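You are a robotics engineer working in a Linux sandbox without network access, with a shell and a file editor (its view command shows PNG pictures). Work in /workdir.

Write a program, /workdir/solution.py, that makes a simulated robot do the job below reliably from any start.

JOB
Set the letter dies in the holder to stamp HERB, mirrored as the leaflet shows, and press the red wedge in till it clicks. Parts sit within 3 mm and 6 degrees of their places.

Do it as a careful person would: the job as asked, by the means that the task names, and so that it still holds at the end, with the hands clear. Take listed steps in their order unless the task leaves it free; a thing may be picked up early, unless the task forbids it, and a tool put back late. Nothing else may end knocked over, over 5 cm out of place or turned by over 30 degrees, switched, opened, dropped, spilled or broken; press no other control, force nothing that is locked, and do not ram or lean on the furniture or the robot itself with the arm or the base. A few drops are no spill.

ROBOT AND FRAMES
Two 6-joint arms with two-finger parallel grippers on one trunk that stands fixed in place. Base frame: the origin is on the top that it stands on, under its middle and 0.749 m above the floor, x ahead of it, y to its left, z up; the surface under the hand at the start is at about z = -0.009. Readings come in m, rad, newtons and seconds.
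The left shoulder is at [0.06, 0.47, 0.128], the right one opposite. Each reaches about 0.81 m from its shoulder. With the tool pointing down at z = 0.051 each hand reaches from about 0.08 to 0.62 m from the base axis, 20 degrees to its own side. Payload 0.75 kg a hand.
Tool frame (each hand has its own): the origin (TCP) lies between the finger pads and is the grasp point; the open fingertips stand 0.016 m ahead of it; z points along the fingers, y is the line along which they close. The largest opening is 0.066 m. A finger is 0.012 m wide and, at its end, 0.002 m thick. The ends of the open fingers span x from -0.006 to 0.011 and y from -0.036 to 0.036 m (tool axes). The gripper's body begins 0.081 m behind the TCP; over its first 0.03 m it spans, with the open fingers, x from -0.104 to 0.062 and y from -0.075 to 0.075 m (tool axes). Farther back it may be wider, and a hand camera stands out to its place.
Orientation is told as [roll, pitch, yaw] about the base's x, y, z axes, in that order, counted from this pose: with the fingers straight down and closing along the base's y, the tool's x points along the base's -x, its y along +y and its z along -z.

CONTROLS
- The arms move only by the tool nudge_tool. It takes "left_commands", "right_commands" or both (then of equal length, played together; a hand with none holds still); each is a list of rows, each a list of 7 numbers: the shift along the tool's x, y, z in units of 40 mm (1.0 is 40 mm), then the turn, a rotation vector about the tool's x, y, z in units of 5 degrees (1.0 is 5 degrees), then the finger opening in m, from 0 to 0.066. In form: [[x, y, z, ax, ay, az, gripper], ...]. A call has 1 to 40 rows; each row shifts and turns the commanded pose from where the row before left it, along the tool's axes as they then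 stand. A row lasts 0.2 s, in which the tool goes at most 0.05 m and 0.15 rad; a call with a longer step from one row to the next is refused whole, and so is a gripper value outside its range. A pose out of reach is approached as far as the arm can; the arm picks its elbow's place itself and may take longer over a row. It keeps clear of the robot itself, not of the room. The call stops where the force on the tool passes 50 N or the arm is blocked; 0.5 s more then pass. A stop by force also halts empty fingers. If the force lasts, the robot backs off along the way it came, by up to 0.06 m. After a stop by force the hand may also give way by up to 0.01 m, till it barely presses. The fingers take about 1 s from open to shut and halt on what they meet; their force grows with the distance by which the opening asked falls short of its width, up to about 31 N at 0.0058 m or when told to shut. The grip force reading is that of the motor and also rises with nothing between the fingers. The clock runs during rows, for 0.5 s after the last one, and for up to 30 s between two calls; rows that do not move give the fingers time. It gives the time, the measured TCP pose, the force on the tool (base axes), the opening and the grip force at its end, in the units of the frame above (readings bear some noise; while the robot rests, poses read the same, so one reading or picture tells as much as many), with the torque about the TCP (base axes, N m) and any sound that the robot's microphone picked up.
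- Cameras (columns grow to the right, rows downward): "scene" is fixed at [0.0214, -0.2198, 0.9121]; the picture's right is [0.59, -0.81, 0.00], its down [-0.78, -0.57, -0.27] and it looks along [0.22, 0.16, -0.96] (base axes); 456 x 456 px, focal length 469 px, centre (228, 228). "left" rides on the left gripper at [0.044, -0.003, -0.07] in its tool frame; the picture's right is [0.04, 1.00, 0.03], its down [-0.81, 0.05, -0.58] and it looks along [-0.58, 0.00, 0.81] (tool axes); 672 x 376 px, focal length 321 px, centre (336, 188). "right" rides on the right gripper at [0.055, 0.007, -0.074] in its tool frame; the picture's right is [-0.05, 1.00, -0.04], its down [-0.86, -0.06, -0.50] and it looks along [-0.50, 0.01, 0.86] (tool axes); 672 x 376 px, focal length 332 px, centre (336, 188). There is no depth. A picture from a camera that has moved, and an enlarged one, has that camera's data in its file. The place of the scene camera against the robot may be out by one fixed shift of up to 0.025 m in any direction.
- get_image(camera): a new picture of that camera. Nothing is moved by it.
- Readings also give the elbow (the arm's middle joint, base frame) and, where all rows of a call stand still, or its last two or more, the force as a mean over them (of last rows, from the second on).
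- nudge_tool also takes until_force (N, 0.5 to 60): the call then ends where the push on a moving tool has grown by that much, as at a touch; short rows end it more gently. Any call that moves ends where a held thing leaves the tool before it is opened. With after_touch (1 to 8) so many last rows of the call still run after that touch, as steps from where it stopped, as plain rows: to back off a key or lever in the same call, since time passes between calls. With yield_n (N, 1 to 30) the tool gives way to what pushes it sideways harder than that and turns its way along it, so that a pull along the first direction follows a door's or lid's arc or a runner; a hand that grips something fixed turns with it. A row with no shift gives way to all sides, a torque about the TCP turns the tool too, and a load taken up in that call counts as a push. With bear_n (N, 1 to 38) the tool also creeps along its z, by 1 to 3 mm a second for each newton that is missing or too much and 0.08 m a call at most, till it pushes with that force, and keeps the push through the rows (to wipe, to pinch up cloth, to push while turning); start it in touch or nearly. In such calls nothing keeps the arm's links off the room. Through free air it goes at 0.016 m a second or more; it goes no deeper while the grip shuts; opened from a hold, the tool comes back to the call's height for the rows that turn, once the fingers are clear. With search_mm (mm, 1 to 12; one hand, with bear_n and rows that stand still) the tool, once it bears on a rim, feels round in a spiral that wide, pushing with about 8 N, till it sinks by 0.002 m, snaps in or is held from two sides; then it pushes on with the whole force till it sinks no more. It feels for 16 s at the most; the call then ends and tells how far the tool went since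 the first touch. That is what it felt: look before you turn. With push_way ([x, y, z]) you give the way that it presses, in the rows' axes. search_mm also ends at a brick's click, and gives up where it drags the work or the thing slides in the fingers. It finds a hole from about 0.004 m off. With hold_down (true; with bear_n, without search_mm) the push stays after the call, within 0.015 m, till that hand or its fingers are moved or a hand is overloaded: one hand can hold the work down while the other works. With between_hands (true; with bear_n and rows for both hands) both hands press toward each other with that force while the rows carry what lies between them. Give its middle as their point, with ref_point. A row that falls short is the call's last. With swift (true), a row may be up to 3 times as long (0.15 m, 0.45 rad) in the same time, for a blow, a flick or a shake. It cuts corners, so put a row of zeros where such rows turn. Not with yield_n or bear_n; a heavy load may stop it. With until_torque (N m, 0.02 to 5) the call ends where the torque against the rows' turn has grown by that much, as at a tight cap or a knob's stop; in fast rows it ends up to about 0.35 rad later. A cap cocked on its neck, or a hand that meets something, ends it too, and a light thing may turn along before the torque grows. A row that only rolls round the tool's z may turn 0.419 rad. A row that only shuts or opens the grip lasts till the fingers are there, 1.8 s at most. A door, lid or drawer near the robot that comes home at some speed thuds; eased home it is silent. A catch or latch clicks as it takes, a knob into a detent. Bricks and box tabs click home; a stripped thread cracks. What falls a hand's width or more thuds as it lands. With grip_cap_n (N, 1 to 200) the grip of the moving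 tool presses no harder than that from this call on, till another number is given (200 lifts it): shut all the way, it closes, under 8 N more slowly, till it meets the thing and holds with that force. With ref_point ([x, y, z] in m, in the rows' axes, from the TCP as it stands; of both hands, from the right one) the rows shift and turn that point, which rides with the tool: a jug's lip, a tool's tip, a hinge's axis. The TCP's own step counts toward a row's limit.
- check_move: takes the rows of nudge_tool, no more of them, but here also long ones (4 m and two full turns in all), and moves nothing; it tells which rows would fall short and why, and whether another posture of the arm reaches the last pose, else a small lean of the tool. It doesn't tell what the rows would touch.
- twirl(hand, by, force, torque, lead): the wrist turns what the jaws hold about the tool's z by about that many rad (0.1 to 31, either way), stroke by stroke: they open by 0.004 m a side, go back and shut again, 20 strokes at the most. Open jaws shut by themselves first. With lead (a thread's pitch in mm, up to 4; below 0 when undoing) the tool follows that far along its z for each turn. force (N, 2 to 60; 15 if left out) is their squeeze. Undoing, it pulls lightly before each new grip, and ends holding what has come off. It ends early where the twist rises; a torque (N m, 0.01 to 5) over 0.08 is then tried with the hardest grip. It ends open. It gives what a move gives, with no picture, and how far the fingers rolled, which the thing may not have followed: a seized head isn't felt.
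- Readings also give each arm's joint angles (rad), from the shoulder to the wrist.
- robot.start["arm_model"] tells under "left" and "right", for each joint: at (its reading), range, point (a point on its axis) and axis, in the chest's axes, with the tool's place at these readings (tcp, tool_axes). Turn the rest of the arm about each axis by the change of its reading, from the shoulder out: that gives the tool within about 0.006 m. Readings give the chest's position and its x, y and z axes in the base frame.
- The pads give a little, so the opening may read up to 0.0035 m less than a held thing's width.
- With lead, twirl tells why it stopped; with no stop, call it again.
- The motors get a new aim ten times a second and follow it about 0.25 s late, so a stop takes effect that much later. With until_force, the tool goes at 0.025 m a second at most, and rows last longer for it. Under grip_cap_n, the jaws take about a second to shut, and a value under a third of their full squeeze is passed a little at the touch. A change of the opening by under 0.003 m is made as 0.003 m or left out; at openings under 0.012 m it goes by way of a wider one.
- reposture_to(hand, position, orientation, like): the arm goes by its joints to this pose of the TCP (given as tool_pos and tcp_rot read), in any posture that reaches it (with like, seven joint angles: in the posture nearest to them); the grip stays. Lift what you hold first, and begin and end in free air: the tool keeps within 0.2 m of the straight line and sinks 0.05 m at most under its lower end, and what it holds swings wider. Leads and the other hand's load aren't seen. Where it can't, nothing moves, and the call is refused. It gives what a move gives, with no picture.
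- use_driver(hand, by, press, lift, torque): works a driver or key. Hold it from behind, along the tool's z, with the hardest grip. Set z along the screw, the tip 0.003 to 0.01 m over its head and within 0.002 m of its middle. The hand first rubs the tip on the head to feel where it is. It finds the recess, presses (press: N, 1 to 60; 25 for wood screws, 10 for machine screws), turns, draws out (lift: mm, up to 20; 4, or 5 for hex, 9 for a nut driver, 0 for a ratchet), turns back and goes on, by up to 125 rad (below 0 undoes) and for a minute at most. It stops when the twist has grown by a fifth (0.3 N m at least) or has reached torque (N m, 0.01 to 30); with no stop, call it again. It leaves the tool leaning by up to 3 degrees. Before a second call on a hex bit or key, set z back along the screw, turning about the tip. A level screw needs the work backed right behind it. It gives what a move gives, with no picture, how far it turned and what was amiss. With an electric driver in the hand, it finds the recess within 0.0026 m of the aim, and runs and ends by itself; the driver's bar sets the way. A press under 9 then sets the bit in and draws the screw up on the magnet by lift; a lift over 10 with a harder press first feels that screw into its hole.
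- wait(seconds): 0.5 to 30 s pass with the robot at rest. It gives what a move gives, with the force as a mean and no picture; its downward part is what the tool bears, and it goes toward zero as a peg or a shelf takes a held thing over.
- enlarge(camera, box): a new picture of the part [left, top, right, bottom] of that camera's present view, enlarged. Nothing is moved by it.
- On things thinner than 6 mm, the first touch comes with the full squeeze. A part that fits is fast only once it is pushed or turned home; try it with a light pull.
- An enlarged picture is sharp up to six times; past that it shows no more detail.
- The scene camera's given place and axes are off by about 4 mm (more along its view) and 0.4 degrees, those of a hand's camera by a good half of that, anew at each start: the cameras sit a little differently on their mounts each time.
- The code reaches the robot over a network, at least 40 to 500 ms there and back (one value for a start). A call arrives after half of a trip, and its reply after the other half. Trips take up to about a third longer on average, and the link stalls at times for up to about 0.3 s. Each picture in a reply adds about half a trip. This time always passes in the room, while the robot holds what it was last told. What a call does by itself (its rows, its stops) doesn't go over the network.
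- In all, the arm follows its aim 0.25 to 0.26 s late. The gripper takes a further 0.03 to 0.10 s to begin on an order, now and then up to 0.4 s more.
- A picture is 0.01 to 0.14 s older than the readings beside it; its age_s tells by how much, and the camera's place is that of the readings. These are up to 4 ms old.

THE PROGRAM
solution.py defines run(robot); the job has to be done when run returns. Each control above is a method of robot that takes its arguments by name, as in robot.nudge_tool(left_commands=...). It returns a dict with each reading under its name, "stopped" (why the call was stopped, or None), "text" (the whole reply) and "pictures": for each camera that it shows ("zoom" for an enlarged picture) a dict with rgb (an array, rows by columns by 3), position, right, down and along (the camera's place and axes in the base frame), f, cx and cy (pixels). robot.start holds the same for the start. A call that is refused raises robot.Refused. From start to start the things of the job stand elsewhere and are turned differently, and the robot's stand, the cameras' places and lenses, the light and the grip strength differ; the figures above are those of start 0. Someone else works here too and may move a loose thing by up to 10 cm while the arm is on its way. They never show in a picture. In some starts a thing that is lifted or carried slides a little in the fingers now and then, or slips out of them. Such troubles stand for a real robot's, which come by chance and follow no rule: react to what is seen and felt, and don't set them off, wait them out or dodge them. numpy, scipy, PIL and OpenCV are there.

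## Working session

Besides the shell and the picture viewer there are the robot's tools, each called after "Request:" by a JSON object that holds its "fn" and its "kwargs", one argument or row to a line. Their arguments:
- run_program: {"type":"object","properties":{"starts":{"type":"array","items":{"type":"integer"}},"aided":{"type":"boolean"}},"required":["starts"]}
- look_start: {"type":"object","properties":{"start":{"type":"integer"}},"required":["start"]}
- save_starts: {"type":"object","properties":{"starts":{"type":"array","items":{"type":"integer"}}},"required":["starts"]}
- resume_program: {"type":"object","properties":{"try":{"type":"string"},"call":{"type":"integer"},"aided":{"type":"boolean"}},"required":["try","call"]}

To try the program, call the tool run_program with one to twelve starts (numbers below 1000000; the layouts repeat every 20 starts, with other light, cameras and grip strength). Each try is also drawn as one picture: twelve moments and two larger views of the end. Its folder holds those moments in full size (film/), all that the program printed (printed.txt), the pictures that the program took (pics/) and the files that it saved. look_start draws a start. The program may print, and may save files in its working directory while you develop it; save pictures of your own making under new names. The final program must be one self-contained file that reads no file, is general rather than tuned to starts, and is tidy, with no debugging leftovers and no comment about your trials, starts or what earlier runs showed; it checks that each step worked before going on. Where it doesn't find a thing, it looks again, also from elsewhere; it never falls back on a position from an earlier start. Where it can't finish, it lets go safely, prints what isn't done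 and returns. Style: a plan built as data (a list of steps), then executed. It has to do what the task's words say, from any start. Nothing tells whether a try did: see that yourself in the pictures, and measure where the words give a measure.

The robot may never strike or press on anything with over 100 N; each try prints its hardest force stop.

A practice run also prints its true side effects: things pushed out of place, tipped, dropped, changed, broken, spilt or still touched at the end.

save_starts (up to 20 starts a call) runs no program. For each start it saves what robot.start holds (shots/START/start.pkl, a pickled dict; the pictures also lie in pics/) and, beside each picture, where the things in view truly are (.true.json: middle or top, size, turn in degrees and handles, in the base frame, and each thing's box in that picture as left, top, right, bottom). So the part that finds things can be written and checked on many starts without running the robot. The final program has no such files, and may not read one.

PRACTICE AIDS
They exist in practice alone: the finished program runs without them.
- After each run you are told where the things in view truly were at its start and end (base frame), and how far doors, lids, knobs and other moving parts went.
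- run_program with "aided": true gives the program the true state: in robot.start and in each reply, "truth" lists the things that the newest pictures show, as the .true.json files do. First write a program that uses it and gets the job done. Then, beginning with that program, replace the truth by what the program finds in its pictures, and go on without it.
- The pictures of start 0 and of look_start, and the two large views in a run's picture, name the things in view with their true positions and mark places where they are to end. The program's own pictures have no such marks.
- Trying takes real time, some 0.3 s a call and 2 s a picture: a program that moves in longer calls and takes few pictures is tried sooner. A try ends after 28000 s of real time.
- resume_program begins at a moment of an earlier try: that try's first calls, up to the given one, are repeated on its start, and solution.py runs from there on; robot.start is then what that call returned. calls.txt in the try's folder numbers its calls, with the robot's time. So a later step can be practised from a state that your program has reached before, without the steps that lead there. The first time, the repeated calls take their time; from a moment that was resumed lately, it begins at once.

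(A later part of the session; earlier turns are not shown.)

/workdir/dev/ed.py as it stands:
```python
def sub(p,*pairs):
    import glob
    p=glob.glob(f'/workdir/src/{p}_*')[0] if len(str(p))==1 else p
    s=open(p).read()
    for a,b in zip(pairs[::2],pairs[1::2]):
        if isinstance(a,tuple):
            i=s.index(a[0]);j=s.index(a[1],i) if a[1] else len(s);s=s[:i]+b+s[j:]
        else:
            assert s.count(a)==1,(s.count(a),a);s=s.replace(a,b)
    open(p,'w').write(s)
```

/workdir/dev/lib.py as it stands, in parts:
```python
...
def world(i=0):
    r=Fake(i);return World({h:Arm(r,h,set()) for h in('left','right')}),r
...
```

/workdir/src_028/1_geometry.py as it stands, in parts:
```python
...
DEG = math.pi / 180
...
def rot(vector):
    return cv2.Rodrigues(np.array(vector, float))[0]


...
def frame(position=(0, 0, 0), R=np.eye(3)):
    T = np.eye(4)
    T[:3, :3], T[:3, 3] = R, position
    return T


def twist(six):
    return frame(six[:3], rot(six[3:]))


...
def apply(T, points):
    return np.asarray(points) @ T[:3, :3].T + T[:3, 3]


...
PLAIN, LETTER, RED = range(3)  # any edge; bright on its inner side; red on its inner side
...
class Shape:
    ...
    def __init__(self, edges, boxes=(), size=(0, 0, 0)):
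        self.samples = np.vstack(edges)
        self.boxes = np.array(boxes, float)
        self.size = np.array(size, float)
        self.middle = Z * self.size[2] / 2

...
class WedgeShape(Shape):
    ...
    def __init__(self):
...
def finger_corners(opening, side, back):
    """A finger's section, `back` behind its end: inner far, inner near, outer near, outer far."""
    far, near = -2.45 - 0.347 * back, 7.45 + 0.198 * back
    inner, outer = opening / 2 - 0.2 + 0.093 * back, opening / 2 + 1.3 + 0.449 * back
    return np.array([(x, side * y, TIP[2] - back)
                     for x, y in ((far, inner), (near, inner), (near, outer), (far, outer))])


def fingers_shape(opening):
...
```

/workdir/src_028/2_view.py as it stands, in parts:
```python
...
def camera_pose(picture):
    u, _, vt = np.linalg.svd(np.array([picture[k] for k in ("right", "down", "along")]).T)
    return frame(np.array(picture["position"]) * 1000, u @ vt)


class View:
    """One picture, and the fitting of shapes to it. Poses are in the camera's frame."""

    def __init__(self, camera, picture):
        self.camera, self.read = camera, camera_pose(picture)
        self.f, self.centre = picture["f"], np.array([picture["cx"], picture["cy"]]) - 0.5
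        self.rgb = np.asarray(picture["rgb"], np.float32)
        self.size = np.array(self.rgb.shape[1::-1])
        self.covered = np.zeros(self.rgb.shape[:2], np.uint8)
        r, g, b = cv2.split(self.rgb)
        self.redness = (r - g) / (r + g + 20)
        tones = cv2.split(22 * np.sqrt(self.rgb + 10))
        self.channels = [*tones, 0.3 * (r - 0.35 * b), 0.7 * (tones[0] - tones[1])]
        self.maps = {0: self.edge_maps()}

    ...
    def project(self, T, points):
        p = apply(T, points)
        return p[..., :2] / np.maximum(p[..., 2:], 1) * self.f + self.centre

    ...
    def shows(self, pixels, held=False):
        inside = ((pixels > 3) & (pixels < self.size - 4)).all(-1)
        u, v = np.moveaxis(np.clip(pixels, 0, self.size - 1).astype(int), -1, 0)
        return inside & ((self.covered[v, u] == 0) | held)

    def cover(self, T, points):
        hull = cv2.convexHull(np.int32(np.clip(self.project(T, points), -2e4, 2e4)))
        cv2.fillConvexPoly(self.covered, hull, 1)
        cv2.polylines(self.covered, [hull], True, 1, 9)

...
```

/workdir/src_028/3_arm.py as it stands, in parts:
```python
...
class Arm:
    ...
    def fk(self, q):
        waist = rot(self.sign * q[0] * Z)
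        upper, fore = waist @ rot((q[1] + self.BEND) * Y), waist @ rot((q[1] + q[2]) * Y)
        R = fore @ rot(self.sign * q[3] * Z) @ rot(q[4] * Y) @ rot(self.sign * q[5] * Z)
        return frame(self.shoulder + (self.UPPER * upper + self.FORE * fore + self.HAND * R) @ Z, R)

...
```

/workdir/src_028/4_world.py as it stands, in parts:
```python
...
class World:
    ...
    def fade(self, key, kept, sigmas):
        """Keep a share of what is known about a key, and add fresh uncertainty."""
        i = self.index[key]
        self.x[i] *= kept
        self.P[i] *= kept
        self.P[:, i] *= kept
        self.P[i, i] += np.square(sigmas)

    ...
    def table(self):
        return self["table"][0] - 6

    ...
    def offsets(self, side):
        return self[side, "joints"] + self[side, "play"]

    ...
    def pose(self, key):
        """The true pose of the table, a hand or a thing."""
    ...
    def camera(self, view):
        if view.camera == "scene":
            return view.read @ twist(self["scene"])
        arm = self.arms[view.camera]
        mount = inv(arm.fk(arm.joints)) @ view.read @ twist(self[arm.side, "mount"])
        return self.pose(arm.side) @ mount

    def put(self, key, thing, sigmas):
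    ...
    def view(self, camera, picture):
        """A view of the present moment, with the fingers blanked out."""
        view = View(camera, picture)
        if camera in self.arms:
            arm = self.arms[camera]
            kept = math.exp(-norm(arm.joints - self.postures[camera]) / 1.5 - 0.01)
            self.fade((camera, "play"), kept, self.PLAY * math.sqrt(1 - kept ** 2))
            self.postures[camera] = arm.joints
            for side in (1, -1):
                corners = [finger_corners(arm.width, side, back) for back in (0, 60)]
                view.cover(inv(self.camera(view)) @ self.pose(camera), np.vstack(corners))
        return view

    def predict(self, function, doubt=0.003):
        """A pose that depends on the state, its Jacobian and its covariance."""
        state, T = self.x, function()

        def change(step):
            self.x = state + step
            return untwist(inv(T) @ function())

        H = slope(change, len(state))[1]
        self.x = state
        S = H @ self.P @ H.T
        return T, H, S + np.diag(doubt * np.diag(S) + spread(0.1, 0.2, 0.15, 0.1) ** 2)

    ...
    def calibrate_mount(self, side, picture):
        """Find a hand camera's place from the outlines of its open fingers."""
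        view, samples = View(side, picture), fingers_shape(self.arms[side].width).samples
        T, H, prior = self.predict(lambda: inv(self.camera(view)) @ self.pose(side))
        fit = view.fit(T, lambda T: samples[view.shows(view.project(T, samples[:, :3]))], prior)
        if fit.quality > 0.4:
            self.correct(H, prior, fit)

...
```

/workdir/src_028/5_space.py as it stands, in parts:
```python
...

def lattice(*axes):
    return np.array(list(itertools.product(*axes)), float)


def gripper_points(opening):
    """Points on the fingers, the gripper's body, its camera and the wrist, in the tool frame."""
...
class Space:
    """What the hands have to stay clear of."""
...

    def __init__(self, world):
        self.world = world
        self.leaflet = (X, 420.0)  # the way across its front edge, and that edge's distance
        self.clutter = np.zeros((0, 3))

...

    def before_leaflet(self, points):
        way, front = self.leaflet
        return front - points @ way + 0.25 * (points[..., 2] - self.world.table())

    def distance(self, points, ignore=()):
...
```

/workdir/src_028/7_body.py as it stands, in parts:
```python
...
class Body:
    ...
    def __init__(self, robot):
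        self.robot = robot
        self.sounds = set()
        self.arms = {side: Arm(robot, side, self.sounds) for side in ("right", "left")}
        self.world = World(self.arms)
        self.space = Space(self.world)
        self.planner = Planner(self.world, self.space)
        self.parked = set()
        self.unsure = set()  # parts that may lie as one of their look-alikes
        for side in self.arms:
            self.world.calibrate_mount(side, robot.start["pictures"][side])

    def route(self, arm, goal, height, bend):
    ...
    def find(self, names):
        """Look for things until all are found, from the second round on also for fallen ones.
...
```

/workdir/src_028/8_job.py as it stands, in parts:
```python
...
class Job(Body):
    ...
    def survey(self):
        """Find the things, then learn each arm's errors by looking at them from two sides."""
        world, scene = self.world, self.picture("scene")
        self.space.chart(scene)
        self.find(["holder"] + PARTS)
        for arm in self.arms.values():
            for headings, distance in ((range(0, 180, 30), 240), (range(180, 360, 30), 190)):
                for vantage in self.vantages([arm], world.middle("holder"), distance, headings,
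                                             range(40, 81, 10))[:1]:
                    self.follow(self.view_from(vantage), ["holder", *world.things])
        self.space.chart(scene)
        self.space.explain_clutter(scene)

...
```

View /workdir/pics/a.png

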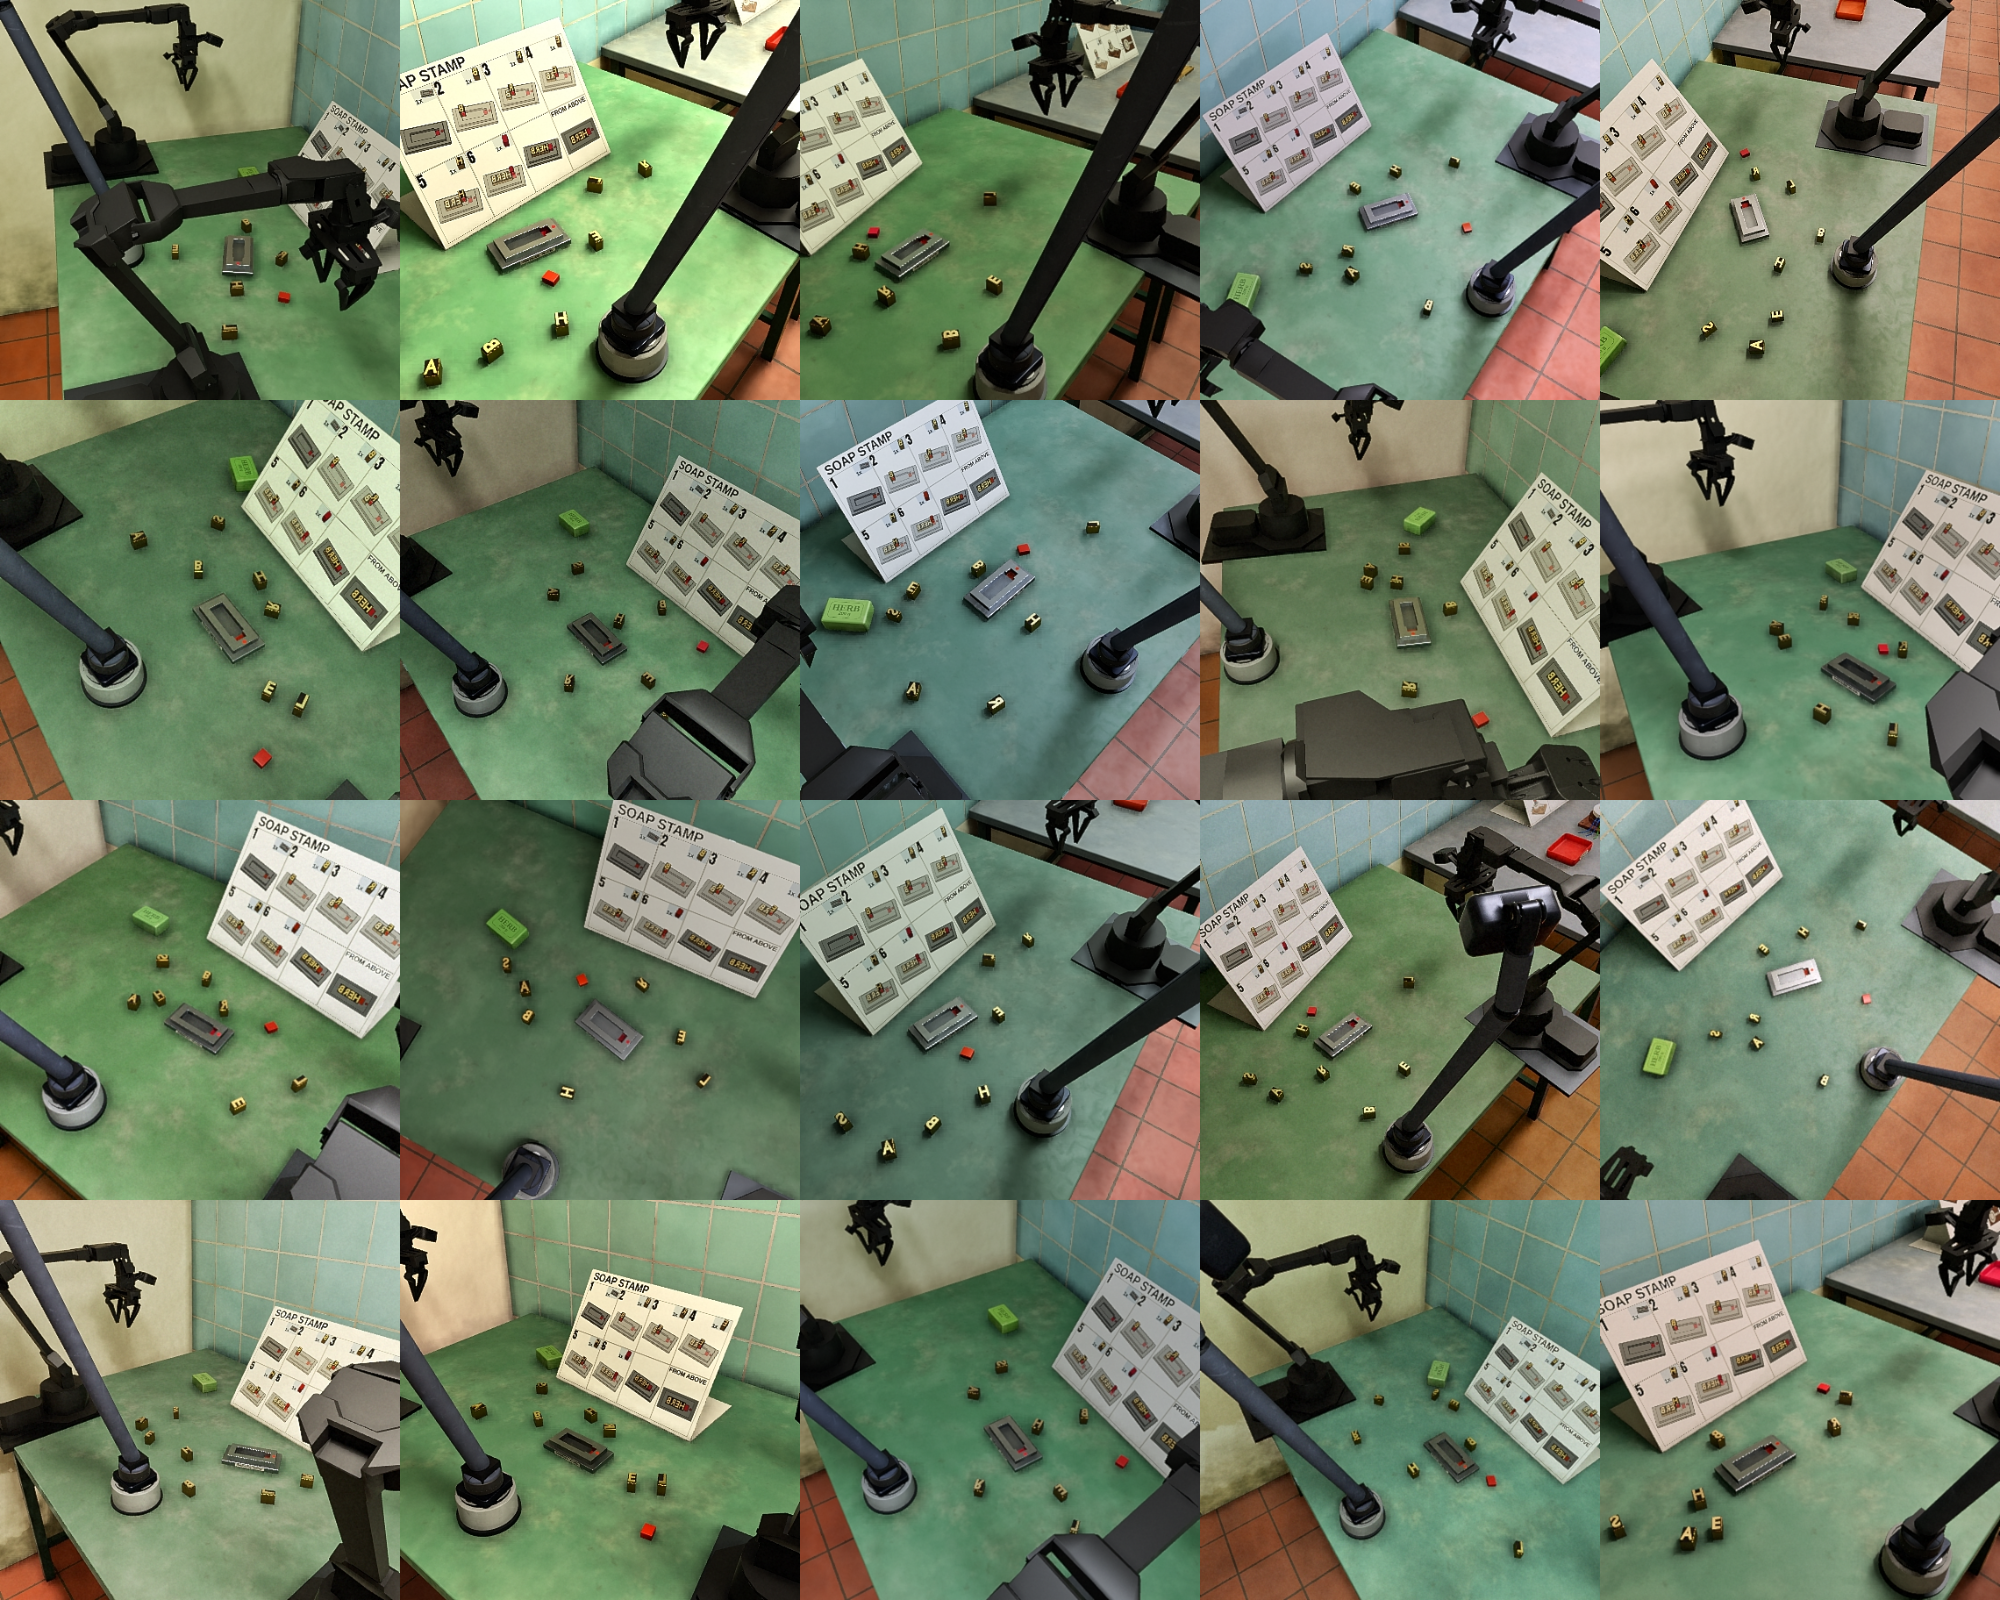

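```bash
cd /workdir && cat > /tmp/e.py <<'E'
exec(open('/workdir/dev/ed.py').read())
sub(2,'''    def __init__(self, camera, picture):
        self.camera, self.read = camera, camera_pose(picture)
''','''    def __init__(self, camera, picture, joints=None):
        self.camera, self.read, self.joints = camera, camera_pose(picture), joints
''')
sub(4,'''        mount = inv(arm.fk(arm.joints)) @ view.read @ twist(self[arm.side, "mount"])
        return self.pose(arm.side) @ mount
''','''        mount = inv(arm.fk(view.joints)) @ view.read @ twist(self[arm.side, "mount"])
        return arm.fk(view.joints + self.offsets(arm.side)) @ mount
''',
('        view = View(camera, picture)\n','    def predict'),'''        if camera == "scene":
            return View(camera, picture)
        arm = self.arms[camera]
        view = View(camera, picture, arm.joints)
        kept = math.exp(-norm(arm.joints - self.postures[camera]) / 1.5 - 0.01)
        self.fade((camera, "play"), kept, self.PLAY * math.sqrt(1 - kept ** 2))
        self.postures[camera] = arm.joints
        for side in (1, -1):
            corners = [finger_corners(arm.width, side, back) for back in (0, 60)]
            view.cover(inv(self.camera(view)) @ self.pose(camera), np.vstack(corners))
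        return view

''',
'''        view, samples = View(side, picture), fingers_shape(self.arms[side].width).samples
''','''        arm = self.arms[side]
        view, samples = View(side, picture, arm.joints), fingers_shape(arm.width).samples
''')
sub(5,('    def __init__(self, world):','    def before_leaflet'),'''    def __init__(self, world, views):
        self.world, self.first_views = world, views
        self.leaflet = max(map(self.paper_edge, views))
        self.clutter = np.zeros((0, 3))

    def paper_edge(self, view):
        """The longest line in a view at which, going ahead, the green table gives way to paper."""
        distances, edges = np.arange(332, 628, 4), [Edge(80, 0, 1000)]
        grid = lattice(distances, range(-500, 500, 4), [self.world.table()]).reshape(-1, 250, 3)
        for heading in np.arange(-25, 26) * DEG:
            pixels = view.project(inv(self.world.camera(view)) @ frame(R=rot(heading * Z)), grid)
            redness, bright = (np.where(view.shows(pixels), sample(image, pixels), np.nan)
                               for image in (view.redness, view.rgb[..., 0]))
            steps = redness[:-4] < np.minimum(redness[4:] - 0.04, -0.02)
            steps &= bright[4:] > 1.2 * bright[:-4]
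            lengths = gaussian_filter1d(4.0 * steps.sum(1), 1)
            edges.append(Edge(lengths.max(), heading, distances[lengths.argmax() + 2]))
        return max(edges)

    def blank_arms(self, view):
        eye, cube = inv(self.world.camera(view)), lattice(*[(-1, 1)] * 3)
        for arm in self.world.arms.values():
            tool, elbow = self.world.pose(arm.side), np.array(arm.reply[f"{arm.side}_elbow"]) * 1000
            view.cover(eye @ tool, gripper_points(66))
            for end in (arm.shoulder, apply(tool, -arm.HAND * Z)):
                view.cover(eye, np.r_[elbow + 45 * cube, end + 35 * cube])

    def chart(self, scene):
        """Find the leaflet's front edge, and the places where the table isn't bare."""
        self.leaflet = max(map(self.paper_edge, [scene, *self.first_views]))
        grid = lattice(range(0, 760, 4), range(-500, 500, 4), [self.world.table()])
        pixels = scene.project(inv(self.world.camera(scene)), grid).reshape(-1, 250, 2)
        self.clutter = grid[sample(abs(scene.maps[0][PLAIN]), pixels).ravel() > 0.72]

''',
'''        way, front = self.leaflet
        return front - points @ way + 0.25 * (points[..., 2] - self.world.table())
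''','''        ahead = points @ rot(self.leaflet.heading * Z)[:, 0]
        return self.leaflet.distance - ahead + 0.25 * (points[..., 2] - self.world.table())
''',
'''def lattice(*axes):''','''Edge = namedtuple("Edge", "length heading distance")  # of a line on the table, seen from the base


def lattice(*axes):''')
sub(2,'''class View:''','''def sample(image, pixels):
    return cv2.remap(image, np.float32(pixels), None, cv2.INTER_LINEAR)


class View:''')
sub(7,'''        self.space = Space(self.world)
''','''        pictures = {side: robot.start["pictures"][side] for side in self.arms}
        for side, picture in pictures.items():
            self.world.calibrate_mount(side, picture)
        self.space = Space(self.world, [self.world.view(*item) for item in pictures.items()])
''','''        for side in self.arms:
            self.world.calibrate_mount(side, robot.start["pictures"][side])
''','')
sub(8,'''        self.space.chart(scene)
        self.find(''','''        self.space.blank_arms(scene)
        self.space.chart(scene)
        self.find(''')
E
python /tmp/e.py; grep -v '^ *[0-9]* fit\|TEXT' runs/028_start111/log.txt | grep -n '>>\|!!\|  = ' | grep -v '>> scan' | cut -c1-130 | head -190
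```

```text
1:>> recover []
4:>> survey []
6:  = identify holder 0.92 [272.4 -58.0] up[0.0 0.0 1.0]
7:  = identify holder 0.92 [271.9 -55.5] up[0.0 0.0 1.0]
8:  = identify wedge 0.94 [194.3   5.0] up[1.0 0.0 0.0]
9:  = identify L -0.22 [ 367.5 -265.6] up[0.0 0.0 1.0]
10:  = identify R 0.93 [ 283.5 -326.9] up[0.0 0.0 1.0]
11:  = identify L 0.94 [ 317.8 -215.5] up[0.0 0.0 1.0]
12:  = identify E 0.93 [ 200.9 -104.6] up[0.0 0.0 1.0]
13:  = identify L 0.18 [276.7  49.3] up[0.0 0.0 1.0]
14:  = identify L 0.15 [180.3  15.5] up[0.0 0.0 1.0]
15:  = identify H 0.95 [107.7  54.8] up[0.0 0.0 1.0]
16:  = identify B 0.94 [141.1 158.6] up[0.0 0.0 1.0]
17:  = identify A 0.95 [170.5 237.8] up[0.0 0.0 1.0]
18:  = identify A 0.94 [170.1 238.2] up[0.0 0.0 1.0]
24:>> insert ['B']
25:>> pick ['B']
26:  = choose_grasp left y[0.0 1.0 0.0] z[ 0.0  0.0 -1.0]
33:!! TROUBLE in pick the left arm stopped: stopped in row 8 (left hand): the held thing left the tool; the commanded pose is now 
34:!! TROUBLE in insert the left arm stopped: stopped in row 8 (left hand): the held thing left the tool; the commanded pose is no
36:>> recover []
41:>> insert ['B']
43:  = identify B -0.25 [ 371.8 -283.4] up[0.0 0.0 1.0]
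44:  = identify B 0.18 [ 399.8 -297.8] up[1.0 0.0 0.0]
45:  = identify B 0.55 [ 388.8 -311.6] up[ 0.3 -0.7 -0.6]
46:  = identify L 0.23 [285.2  43.2] up[0.0 0.0 1.0]
47:  = identify B 0.56 [272.0  33.6] up[1.0 0.0 0.0]
48:  = identify B 0.60 [280.2  50.4] up[ 0.2 -1.0 -0.1]
49:  = identify B 0.94 [134.1 154.5] up[0.0 0.0 1.0]
50:>> pick ['B']
51:  = choose_grasp left y[0.0 1.0 0.0] z[ 0.0  0.0 -1.0]
58:  = choose_target seat [285.1   9.0   8.0] up[ 0.0 -0.0  1.0]
59:>> set_in ['B']
75:>> insert ['R']
76:>> pick ['R']
77:  = choose_grasp right y[ 0.0 -1.0  0.0] z[-0.3  0.0 -1.0]
86:  = choose_target seat [279.2  -9.4   9.0] up[ 0.0 -0.0  1.0]
87:>> set_in ['R']
89:!! TROUBLE in set_in the right arm stopped: stopped in row 5 (right hand): the held thing left the tool; the commanded pose is 
90:!! TROUBLE in insert the right arm stopped: stopped in row 5 (right hand): the held thing left the tool; the commanded pose is 
92:>> recover []
99:>> insert ['R']
101:  = identify A -0.21 [ 364.5 -279.4] up[0.0 0.0 1.0]
102:  = identify R 0.14 [ 393.4 -295.0] up[-1.0  0.0  0.0]
103:  = identify R 0.56 [ 382.2 -311.2] up[ 0.3 -0.7 -0.6]
104:  = identify L 0.00 [ 286.8 -332.6] up[0.0 0.0 1.0]
105:  = identify R 0.93 [ 292.2 -338.5] up[-1.0  0.0  0.0]
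106:  = identify L 0.25 [281.9  42.2] up[0.0 0.0 1.0]
107:  = identify R 0.55 [302.1  18.8] up[-0.0 -1.0  0.0]
108:  = identify R 0.41 [284.8  45.2] up[-1.0  0.0 -0.3]
109:>> examine ['R']
112:>> pick ['R']
113:  = choose_grasp right y[0.0 1.0 0.0] z[ 0.7  0.0 -0.7]
120:  = choose_target table [240.0 105.0  -5.6] up[0.0 0.0 1.0]
121:>> set_down []
123:!! TROUBLE in set_down the right arm stopped: stopped in row 6 (right hand): the held thing left the tool; the commanded pose 
124:!! TROUBLE in insert the right arm stopped: stopped in row 6 (right hand): the held thing left the tool; the commanded pose is
126:>> recover []
133:>> insert ['R']
136:  = identify L -0.08 [294.2 -37.9] up[0.0 0.0 1.0]
137:  = identify R 0.62 [276.1 -27.0] up[-0.0  0.0 -1.0]
138:  = identify R 0.90 [275.5 -28.1] up[-0.0 -1.0  0.0]
139:  = identify L -0.06 [302.6  -5.8] up[0.0 0.0 1.0]
140:  = identify R 0.53 [308.6  10.9] up[-0.0  0.0 -1.0]
141:  = identify R 0.64 [300.4 -17.2] up[-0.0  1.0 -0.2]
142:  = identify E 0.08 [264.7  16.9] up[0.0 0.0 1.0]
143:  = identify R 0.71 [262.4  31.2] up[-1.0  0.0  0.0]
144:  = identify R 0.48 [257.2  14.2] up[ 0.2 -1.0 -0.1]
145:>> examine ['R']
151:!! TROUBLE in examine R is not where it should be
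152:!! TROUBLE in insert R is not where it should be
154:>> recover []
156:>> insert ['R']
159:  = identify S 0.89 [268.0 254.2] up[0.0 0.0 1.0]
160:  = identify R 0.63 [291.2  37.7] up[-0.6 -0.1 -0.8]
161:  = identify B -0.13 [ 263.1 -311.5] up[0.0 0.0 1.0]
162:  = identify R 0.92 [ 266.4 -326.1] up[-1.0  0.0  0.0]
163:>> examine ['R']
167:>> pick ['R']
168:  = choose_grasp right y[0.0 0.0 1.0] z[1.0 0.0 0.0]
179:!! TROUBLE in pick the right arm stopped: stopped in row 6 (right hand): the held thing left the tool; the commanded pose is n
180:!! TROUBLE in insert the right arm stopped: stopped in row 6 (right hand): the held thing left the tool; the commanded pose is
182:>> recover []
187:>> insert ['R']
190:  = identify A -0.44 [304.6  -9.2] up[0.0 0.0 1.0]
191:  = identify R 0.33 [303.8 -28.0] up[-1.0  0.0  0.0]
192:  = identify R 0.66 [305.9   3.4] up[-0.0  0.0 -1.0]
193:  = identify L 0.14 [259.1  -6.1] up[0.0 0.0 1.0]
194:  = identify R 0.66 [279.0 -15.3] up[-0.0  0.0 -1.0]
195:  = identify R 0.79 [278.6 -13.8] up[ 0.5  0.9 -0.0]
196:>> examine ['R']
202:!! TROUBLE in examine R is not where it should be
203:!! TROUBLE in insert R is not where it should be
205:>> recover []
207:>> insert ['R']
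210:  = identify A 0.74 [287.0  12.5] up[0.0 0.0 1.0]
211:  = identify R 0.88 [287.0  12.5] up[-0.0  0.0 -1.0]
212:  = identify R 0.83 [286.4  13.4] up[-0.3  0.2 -0.9]
213:>> examine ['R']
216:>> pick ['R']
217:  = choose_grasp left y[0.0 1.0 0.0] z[ 0.0  0.0 -1.0]
219:!! TROUBLE in pick R is not where it should be
220:!! TROUBLE in insert R is not where it should be
222:>> recover []
226:>> insert ['R']
229:  = identify L 0.28 [280.7 -88.4] up[0.0 0.0 1.0]
230:  = identify R 0.58 [289.5 -66.5] up[-1.0  0.0  0.0]
231:  = identify R 0.59 [280.4 -85.6] up[ 0.5 -0.8  0.3]
232:  = identify L 0.11 [262.6  10.1] up[0.0 0.0 1.0]
233:  = identify R 0.55 [255.1 -18.0] up[1.0 0.0 0.0]
234:  = identify R 0.68 [262.2   7.8] up[-0.1  0.8  0.6]
235:  = identify B -0.22 [295.5 -43.1] up[0.0 0.0 1.0]
236:  = identify R 0.44 [271.5 -40.9] up[-1.0  0.0  0.0]
237:  = identify R 0.64 [274.8 -23.3] up[-1.0  0.0 -0.3]
241:  = identify B -0.21 [ 262.4 -313.3] up[0.0 0.0 1.0]
242:  = identify R 0.92 [ 265.0 -326.5] up[-1.0  0.0  0.0]
243:>> examine ['R']
247:>> pick ['R']
248:  = choose_grasp right y[0.0 0.0 1.0] z[1.0 0.0 0.0]
255:  = choose_target table [ 266.8 -156.8    3.0] up[-1.0  0.0  0.0]
256:>> set_down []
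263:>> pick ['R']
264:  = choose_grasp left y[ 0.0 -1.0  0.0] z[ 0.7  0.0 -0.7]
271:!! TROUBLE in pick the left hand is held up
272:!! TROUBLE in insert the left hand is held up
274:>> recover []
280:>> insert ['R']
282:  = identify holder 0.90 [268.6 -63.3] up[0.0 0.0 1.0]
283:  = identify holder 0.91 [268.6 -62.0] up[0.0 0.0 1.0]
284:>> pick ['R']
285:  = choose_grasp right y[0.0 0.0 1.0] z[1.0 0.0 0.0]
292:  = choose_target table [ 266.8 -156.8    3.0] up[-1.0  0.0  0.0]
293:>> set_down []
300:>> pick ['R']
301:  = choose_grasp left y[ 0.0 -1.0  0.0] z[ 0.7  0.0 -0.7]
307:!! TROUBLE in pick the left hand is held up
308:!! TROUBLE in insert the left hand is held up
310:>> recover []
316:>> insert ['R']
319:  = identify holder 0.88 [268.2 -62.8] up[0.0 0.0 1.0]
320:>> pick ['R']
321:  = choose_grasp right y[0.0 0.0 1.0] z[1.0 0.0 0.0]
327:  = choose_target table [ 266.8 -156.8    2.8] up[-1.0  0.0  0.0]
328:>> set_down []
335:>> pick ['R']
336:  = choose_grasp left y[ 0.0 -1.0  0.0] z[ 0.7  0.0 -0.7]
342:!! TROUBLE in pick the left hand is held up
343:!! TROUBLE in insert the left hand is held up
345:>> recover []
351:>> insert ['R']
354:  = identify holder 0.93 [268.4 -61.7] up[0.0 0.0 1.0]
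355:>> pick ['R']
356:  = choose_grasp right y[0.0 0.0 1.0] z[1.0 0.0 0.0]
364:  = choose_target table [ 266.8 -156.8    2.8] up[-1.0  0.0  0.0]
365:>> set_down []
372:>> pick ['R']
373:  = choose_grasp left y[ 0.0 -1.0  0.0] z[ 0.7  0.0 -0.7]
382:!! TROUBLE in pick R is not where it should be
383:!! TROUBLE in insert R is not where it should be
385:>> recover []
391:>> insert ['R']
394:  = identify L 0.35 [ 210.9 -123.5] up[0.0 0.0 1.0]
395:  = identify R 0.87 [ 210.1 -106.0] up[-0.0 -1.0  0.0]
396:  = identify L -0.19 [ 249.8 -139.3] up[0.0 0.0 1.0]
397:  = identify R 0.90 [ 257.1 -150.5] up[-1.0  0.0  0.0]
398:>> examine ['R']
400:>> pick ['R']
401:  = choose_grasp right y[0.0 0.0 1.0] z[1.0 0.0 0.0]
411:  = choose_target table [ 266.8 -156.8    2.7] up[-1.0  0.0  0.0]
412:>> set_down []
419:>> pick ['R']
420:  = choose_grasp left y[ 0.0 -1.0  0.0] z[ 0.7  0.0 -0.7]
423:!! TROUBLE in pick R is not where it should be
424:!! TROUBLE in insert R is not where it should be
426:>> recover []
432:>> insert ['R']
438:  = identify L 0.21 [301.4  19.8] up[0.0 0.0 1.0]
439:  = identify R 0.52 [307.5  28.3] up[1.0 0.0 0.0]
440:  = identify R 0.66 [291.5  41.7] up[-0.7 -0.4 -0.5]
443:  = identify L -0.18 [ 365.8 -276.5] up[0.0 0.0 1.0]
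444:  = identify R 0.15 [ 394.5 -294.5] up[-1.0  0.0  0.0]
445:  = identify R 0.72 [ 385.2 -311.1] up[ 0.3  0.4 -0.9]
446:  = identify L 0.15 [ 252.5 -147.2] up[0.0 0.0 1.0]
447:  = identify R 0.85 [ 258.2 -151.0] up[1.0 0.0 0.0]
448:  = identify L 0.20 [289.9  41.2] up[0.0 0.0 1.0]
449:  = identify R 0.56 [300.0  20.1] up[-0.0  0.0 -1.0]
450:  = identify R 0.45 [324.1  34.0] up[-0.2  0.6 -0.7]
451:>> examine ['R']
453:>> pick ['R']
454:  = choose_grasp right y[0.0 0.0 1.0] z[1.0 0.0 0.0]
```

```bash
cd /workdir && L=runs/028_start111/log.txt; n=$(grep -n 'choose_target table \[ 266.8' $L | head -1 | cut -d: -f1); sed -n "$((n-16)),$((n+42))p" $L | cut -c1-150; grep -n -B3 'identify R 0.90 \[275\|identify R 0.79\|identify R 0.88' $L | cut -c1-140; ls runs/028_start111 runs/028_start111/film; cat dev/show.py
```

```text
   210 fit r S 0.46 [ 3.0 -0.2 -1.6  0.1  0.1  0.1] 
   210 fit r E -0.01 [-0.4  0.0  0.0 -0.0  0.0  0.2] 
   211 fit r R 0.89 [ 0.2 -0.1 -0.0  0.2 -0.1 -0.1] 
213 r travel<view_from 46 F [1.3 0.6 3.9] w66.1   [ 248.2 -279.0   55.1] 
   215 fit r R 0.91 [-0.3  0.9 -1.0 -0.4  0.2 -0.0] 
>> pick ['R']
  = choose_grasp right y[0.0 0.0 1.0] z[1.0 0.0 0.0]
216 r travel<pick 35 F [-0.1 -0.4  3.7] w40.0   [ 262.1 -327.7   45.4] 
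   218 fit r R 0.93 [-0.1 -0.3  0.3  0.3 -0.1  0.0] 
219 r settle<pick 7 F [ 1.8 -0.1  4.0] w40.0   [ 263.1 -328.2   18.2] 
220 r settle<pick 4 F [ 3.2  2.9 -3.0] w40.0   [ 264.3 -325.2   21.7] 
   221 fit r R 0.87 [ 0.2 -0.1  0.2  0.2 -0.0 -0.1] 
222 r settle<pick 7 F [1.4 0.2 2.8] w40.0   [ 264.7 -325.2    2.5] 
223 r grip<pick 4 F [0.8 0.2 4.6] w26.6   [ 264.1 -325.6    1.8] 
224 r pick<insert 8 F [-0.8  0.2 -5.9] w26.6  ('R',) [323.1  61.6  18.8  96.1  46.9 -96.2] 
   225 fit r R 0.91 [ 0.1 -0.2  1.0 -0.0 -0.0 -0.1] rel[322.3  61.0  18.7  96.1  46.9 -96.2]
  = choose_target table [ 266.8 -156.8    3.0] up[-1.0  0.0  0.0]
>> set_down []
226 r travel<set_down 14 F [1.0 1.4 2.3] w26.6  ('R',) [146.3  20.2  32.2  81.6  59.8 -83.2] 
   227 fit r holder 0.73 [ 0.5  0.5 -0.2  0.1 -0.1  0.1] 
   227 fit r L 0.88 [-0.2  0.1 -0.6 -0.1  0.2  0.9] 
   227 fit r wedge 0.42 [ 0.5  0.1  0.6  0.1  0.1 -0.1] 
   227 fit r E 0.87 [-0.6 -0.1  0.2  0.1  0.0  0.1] 
228 r settle<set_down 8 F [ 0.7 -0.8  1.7] w26.6  ('R',) [146.8  17.5   1.3  81.7  60.0 -83.1] 
229 r set_down<insert 4 F [-0.9 -1.8  0.8] w26.6  ('R',) [147.2  17.1  -5.2  81.8  59.4 -82.9] 
230 r bear<let_go 3 F [-0.3 -0.5 -0.5] w26.6  ('R',) [147.4  16.2  -5.6  81.8  59.1 -82.9] 
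231 r grip<let_go 4 F [-0.4  0.6 -0.6] w39.8  ('R',) [147.0  16.1  -5.6  81.7  59.1 -83.1] 
232 r set_down<insert 8 F [-0.2 -0.4 -5.8] w39.8   [ 253.3 -148.8   36.0] 
>> pick ['R']
  = choose_grasp left y[ 0.0 -1.0  0.0] z[ 0.7  0.0 -0.7]
233 r travel<park 19 F [ 0.6  1.3 -4.4] w39.8   [ 274.8 -470.9  203.8] 
234 l travel<pick 38 F [ 0.3 -2.0  2.7] w39.6   [ 218.2 -131.3   27.6] 
   236 fit l R 0.84 [-0.5 -0.2  0.7  0.6  0.3 -0.2] 
237 l settle<pick 8 F [-1.4 11.5  2.1] w39.6   [ 229.4 -140.3    6.9] 
238 l settle<pick 6 F [  0.5 -11.5  -3.9] w39.6   [ 235.4 -141.1    9.6] 
239 l settle<pick 7 F [-1.1 12.3  2.5] w39.6   [ 237.5 -139.6   10.8] 
240 l settle<pick 5 F [ 0.8  0.4 -0.7] w39.6   [ 238.8 -139.3   11.9] 
!! TROUBLE in pick the left hand is held up
!! TROUBLE in insert the left hand is held up
Trouble: the left hand is held up
>> recover []
241 r bear<let_go 4 F [-0.6 -1.5 -0.8] w39.8   [ 274.0 -474.0  204.4] 
242 r grip<let_go 4 F [-1.9 -2.4 -0.5] w52.7   [ 274.0 -474.0  204.4] 
243 l bear<let_go 5 F [ 1.0 -6.3 -0.2] w39.6   [ 232.1 -139.8    7.6] 
244 l grip<let_go 4 F [-0.3  1.4 -0.8] w52.6   [ 231.1 -138.5    5.2] 
245 l travel<park 30 F [ 1.8 -1.1 -2.6] w52.6   [273.7 471.7 200.6] 
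>> insert ['R']
   246 fit s L 0.68 [-0.2 -0.3  0.4  0.0 -0.0  0.1] 
   246 fit s A 0.81 [ 0.1 -0.3  0.4 -0.0  0.0  0.1] 
   246 fit s wedge 0.82 [-0.6 -0.5 -0.3  0.2 -0.0  0.0] 
   246 fit s R 0.59 [ 0.4 -0.2  0.3 -0.3 -0.0  0.0] 
   246 fit s H 0.79 [-0.0 -0.1 -0.1  0.0  0.0 -0.0] 
   246 fit s E 0.77 [-0.0 -0.0  0.1  0.0 -0.0 -0.1] 
>> scan []
  = identify holder 0.90 [268.6 -63.3] up[0.0 0.0 1.0]
  = identify holder 0.91 [268.6 -62.0] up[0.0 0.0 1.0]
   248 fit s holder 0.91 [-0.4 -1.4  1.3 -0.0 -0.0 -0.1] 
>> pick ['R']
  = choose_grasp right y[0.0 0.0 1.0] z[1.0 0.0 0.0]
204->> scan []
205-  = identify L -0.08 [294.2 -37.9] up[0.0 0.0 1.0]
206-  = identify R 0.62 [276.1 -27.0] up[-0.0  0.0 -1.0]
207:  = identify R 0.90 [275.5 -28.1] up[-0.0 -1.0  0.0]
--
296-  = identify R 0.66 [305.9   3.4] up[-0.0  0.0 -1.0]
297-  = identify L 0.14 [259.1  -6.1] up[0.0 0.0 1.0]
298-  = identify R 0.66 [279.0 -15.3] up[-0.0  0.0 -1.0]
299:  = identify R 0.79 [278.6 -13.8] up[ 0.5  0.9 -0.0]
--
329-   185 fit l wedge 0.85 [0.2 0.2 0.4 0.0 0.1 0.0] 
330->> scan []
331-  = identify A 0.74 [287.0  12.5] up[0.0 0.0 1.0]
332:  = identify R 0.88 [287.0  12.5] up[-0.0  0.0 -1.0]
runs/028_start111:
calls.txt
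data.pkl
film
film.png
log.txt
pics
printed.txt
solution.py

runs/028_start111/film:
00_0s.png
01_29s.png
02_68s.png
03_113s.png
04_157s.png
05_229s.png
06_330s.png
07_473s.png
08_632s.png
09_744s.png
10_866s.png
11_991s.png
exec(open('dev/lib.py').read())
L=pickle.load(open(glob.glob('runs/'+sys.argv[1])[0]+'/data.pkl','rb'));ims=[]
for n in map(int,sys.argv[2:]):
    p=list(L['calls'][abs(n)-1][2]['pictures'].values())[0];v=View('x',p);im=p['rgb'].copy()
    for key,(m,_,q,T,S) in {f[1]:f for f in L['fits'] if f[0]==n}.items(): draw(v,T,S,1,im)
    cv2.putText(im,str(n),(5,20),0,.6,(255,255,0));ims.append(im)
mont(ims,'pics/a.png',2)
```

```bash
cd /workdir && L=runs/028_start111/log.txt; sed -n '196,250p;285,350p' $L | cut -c1-130 | grep -v 'fit . \(L\|A\|H\|E\|S\|wedge\) '; python dev/show.py 028_start111 -235 236 -227 -185
```

```text
117 l bear<let_go 2 F [ 0.5  0.8 -0.8] w52.6   [271.0 471.6 211.3] 
118 l grip<let_go 4 F [-1.3  0.2  0.2] w65.5   [270.6 471.6 211.3] 
119 r travel<park 24 F [2.3 0.0 0.1] w32.8   [ 273.1 -470.9  200.6] 
>> insert ['R']
120 r travel<view_from 16 F [-3.6 -5.7 -4.5] w65.9   [ 228.9 -221.5  229.0] 
   121 fit r holder 0.81 [ 0.7 -1.2  0.5 -0.1 -0.2 -0.0] 
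>> scan []
  = identify L -0.08 [294.2 -37.9] up[0.0 0.0 1.0]
  = identify R 0.62 [276.1 -27.0] up[-0.0  0.0 -1.0]
  = identify R 0.90 [275.5 -28.1] up[-0.0 -1.0  0.0]
  = identify L -0.06 [302.6  -5.8] up[0.0 0.0 1.0]
  = identify R 0.53 [308.6  10.9] up[-0.0  0.0 -1.0]
  = identify R 0.64 [300.4 -17.2] up[-0.0  1.0 -0.2]
  = identify E 0.08 [264.7  16.9] up[0.0 0.0 1.0]
  = identify R 0.71 [262.4  31.2] up[-1.0  0.0  0.0]
  = identify R 0.48 [257.2  14.2] up[ 0.2 -1.0 -0.1]
   125 fit r R 0.90 [ 11.5 -35.0  -2.3   2.1   2.4   1.2] 
>> examine ['R']
126 r travel<park 15 F [ 2.8  1.0 -0.2] w65.9   [ 273.3 -469.0  201.0] 
127 l travel<view_from 25 F [-3.0  4.5  0.5] w65.5   [252.7  15.4  89.1] 
   128 fit l holder 0.89 [-0.8  0.6 -0.4  0.1  0.1  0.0] 
   129 fit l R 0.21 [-0.6 -3.8 21.0 -0.6  2.2 -2.2] 
130 l travel<park 26 F [ 0.7 -1.4 -3.8] w65.5   [273.5 470.3 204.4] 
131 r travel<view_from 20 F [-1.2 -6.2 -0.2] w65.9   [243.6 -86.6 106.3] 
   132 fit r holder 0.81 [-0.1  0.3  1.2 -0.2 -0.2 -0.1] 
   133 fit r R 0.28 [-0.0 12.8  0.9  1.6 -3.1  0.2] 
134 r travel<view_from 14 F [-3.4 -3.0 -0.5] w65.9   [291.9 -87.4 104.1] 
   135 fit r holder 0.88 [-0.8  0.5  1.1  0.2 -0.1  0.1] 
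   136 fit r R 0.25 [-2.0 -7.9 -0.9  1.8 -2.7 -1.4] 
!! TROUBLE in examine R is not where it should be
!! TROUBLE in insert R is not where it should be
Trouble: R is not where it should be
>> recover []
137 r travel<park 28 F [ 1.2 -0.3 -2.9] w65.9   [ 273.0 -470.3  200.0] 
>> insert ['R']
138 l travel<view_from 14 F [-0.2  0.9 -3.1] w65.5   [200.3 256.3 206.7] 
   139 fit l holder 0.86 [ 1.4 -1.6 -0.6 -0.1  0.0 -0.1] 
>> scan []
  = identify S 0.89 [268.0 254.2] up[0.0 0.0 1.0]
  = identify R 0.63 [291.2  37.7] up[-0.6 -0.1 -0.8]
  = identify B -0.13 [ 263.1 -311.5] up[0.0 0.0 1.0]
  = identify R 0.92 [ 266.4 -326.1] up[-1.0  0.0  0.0]
   142 fit l R 0.92 [ 0.1  0.1 -0.1 -0.4  0.1 -0.2] 
165 r bear<let_go 2 F [0.7 2.2 1.2] w20.3   [ 267.1 -325.0   25.9] 
166 r grip<let_go 4 F [-2.9 -0.9  0.8] w33.3   [ 266.8 -325.2   25.8] 
167 r travel<park 13 F [ 0.1 -0.3 -3.9] w33.3   [ 277.0 -470.3  202.7] 
>> insert ['R']
168 r travel<view_from 19 F [-3.6 -7.2 -4.1] w66.1   [ 283.5 -126.8  214.7] 
   169 fit r holder 0.85 [-0.6 -0.1  0.6 -0.1  0.1  0.1] 
>> scan []
  = identify A -0.44 [304.6  -9.2] up[0.0 0.0 1.0]
  = identify R 0.33 [303.8 -28.0] up[-1.0  0.0  0.0]
  = identify R 0.66 [305.9   3.4] up[-0.0  0.0 -1.0]
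  = identify L 0.14 [259.1  -6.1] up[0.0 0.0 1.0]
  = identify R 0.66 [279.0 -15.3] up[-0.0  0.0 -1.0]
  = identify R 0.79 [278.6 -13.8] up[ 0.5  0.9 -0.0]
   171 fit r R 0.79 [ 26.7  16.1   0.6   0.9  -2.2 -12.4] 
>> examine ['R']
172 r travel<park 18 F [3.1 2.2 0.6] w66.1   [ 275.7 -470.3  204.3] 
173 l travel<view_from 24 F [ 0.0  0.8 -1.1] w65.5   [252.2  25.7  90.9] 
   174 fit l holder 0.90 [ 0.1  0.6  0.2  0.2 -0.0 -0.1] 
   175 fit l R 0.18 [ 0.9  4.1 14.6 -1.9 -3.2 -2.1] 
176 l travel<park 23 F [ 1.0 -0.2 -2.9] w65.5   [273.8 470.4 201.6] 
177 r travel<view_from 20 F [-0.1 -2.5 -0.1] w66.1   [248.1 -73.4 104.0] 
   178 fit r holder 0.82 [ 0.3 -0.0  0.7 -0.2 -0.2 -0.1] 
   179 fit r R 0.34 [12.9  5.7  6.7  0.7  5.7 -5.3] 
180 r travel<view_from 14 F [-7.1 -7.0 -0.6] w66.1   [299.1 -73.0 101.1] 
   181 fit r holder 0.89 [-0.4  0.5  0.9  0.2 -0.0  0.0] 
   182 fit r R 0.34 [11.4  5.9 -9.9 -1.7 -3.4 -1.9] 
!! TROUBLE in examine R is not where it should be
!! TROUBLE in insert R is not where it should be
Trouble: R is not where it should be
>> recover []
183 r travel<park 28 F [ 0.2  1.0 -3.1] w66.1   [ 275.6 -470.0  202.8] 
>> insert ['R']
184 l travel<view_from 19 F [-4.4  7.7 -3.4] w65.5   [269.8 124.6 199.7] 
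   185 fit l holder 0.90 [ 1.2 -0.1 -0.5 -0.0 -0.1 -0.0] 
>> scan []
  = identify A 0.74 [287.0  12.5] up[0.0 0.0 1.0]
  = identify R 0.88 [287.0  12.5] up[-0.0  0.0 -1.0]
  = identify R 0.83 [286.4  13.4] up[-0.3  0.2 -0.9]
   186 fit l R 0.83 [-7.7 -0.7  9.6 11.0 13.0  6.3] 
>> examine ['R']
187 l travel<view_from 11 F [ 0.7 -0.7  3.7] w65.5   [261.6  57.7  52.6] 
   188 fit l holder 0.89 [ 0.3  0.3 -0.4  0.1  0.0 -0.1] 
190 l travel<view_from 26 F [ 0.0 -1.1  2.8] w65.5   [222.5  -8.4  52.2] 
   191 fit l holder 0.89 [-1.0  1.4  1.0  0.2  0.4  0.1] 
   192 fit l R 0.94 [-1.9 -2.1  7.8 -3.8 -1.3 -0.8] 
>> pick ['R']
  = choose_grasp left y[0.0 1.0 0.0] z[ 0.0  0.0 -1.0]
193 l travel<pick 32 F [-1.7  2.0  1.4] w40.7   [272.5   8.3  60.1] 
   195 fit l R 0.26 [-0.4 -1.6  2.9 -1.3 -1.2 -0.3] 
!! TROUBLE in pick R is not where it should be
!! TROUBLE in insert R is not where it should be
Trouble: R is not where it should be
>> recover []
```

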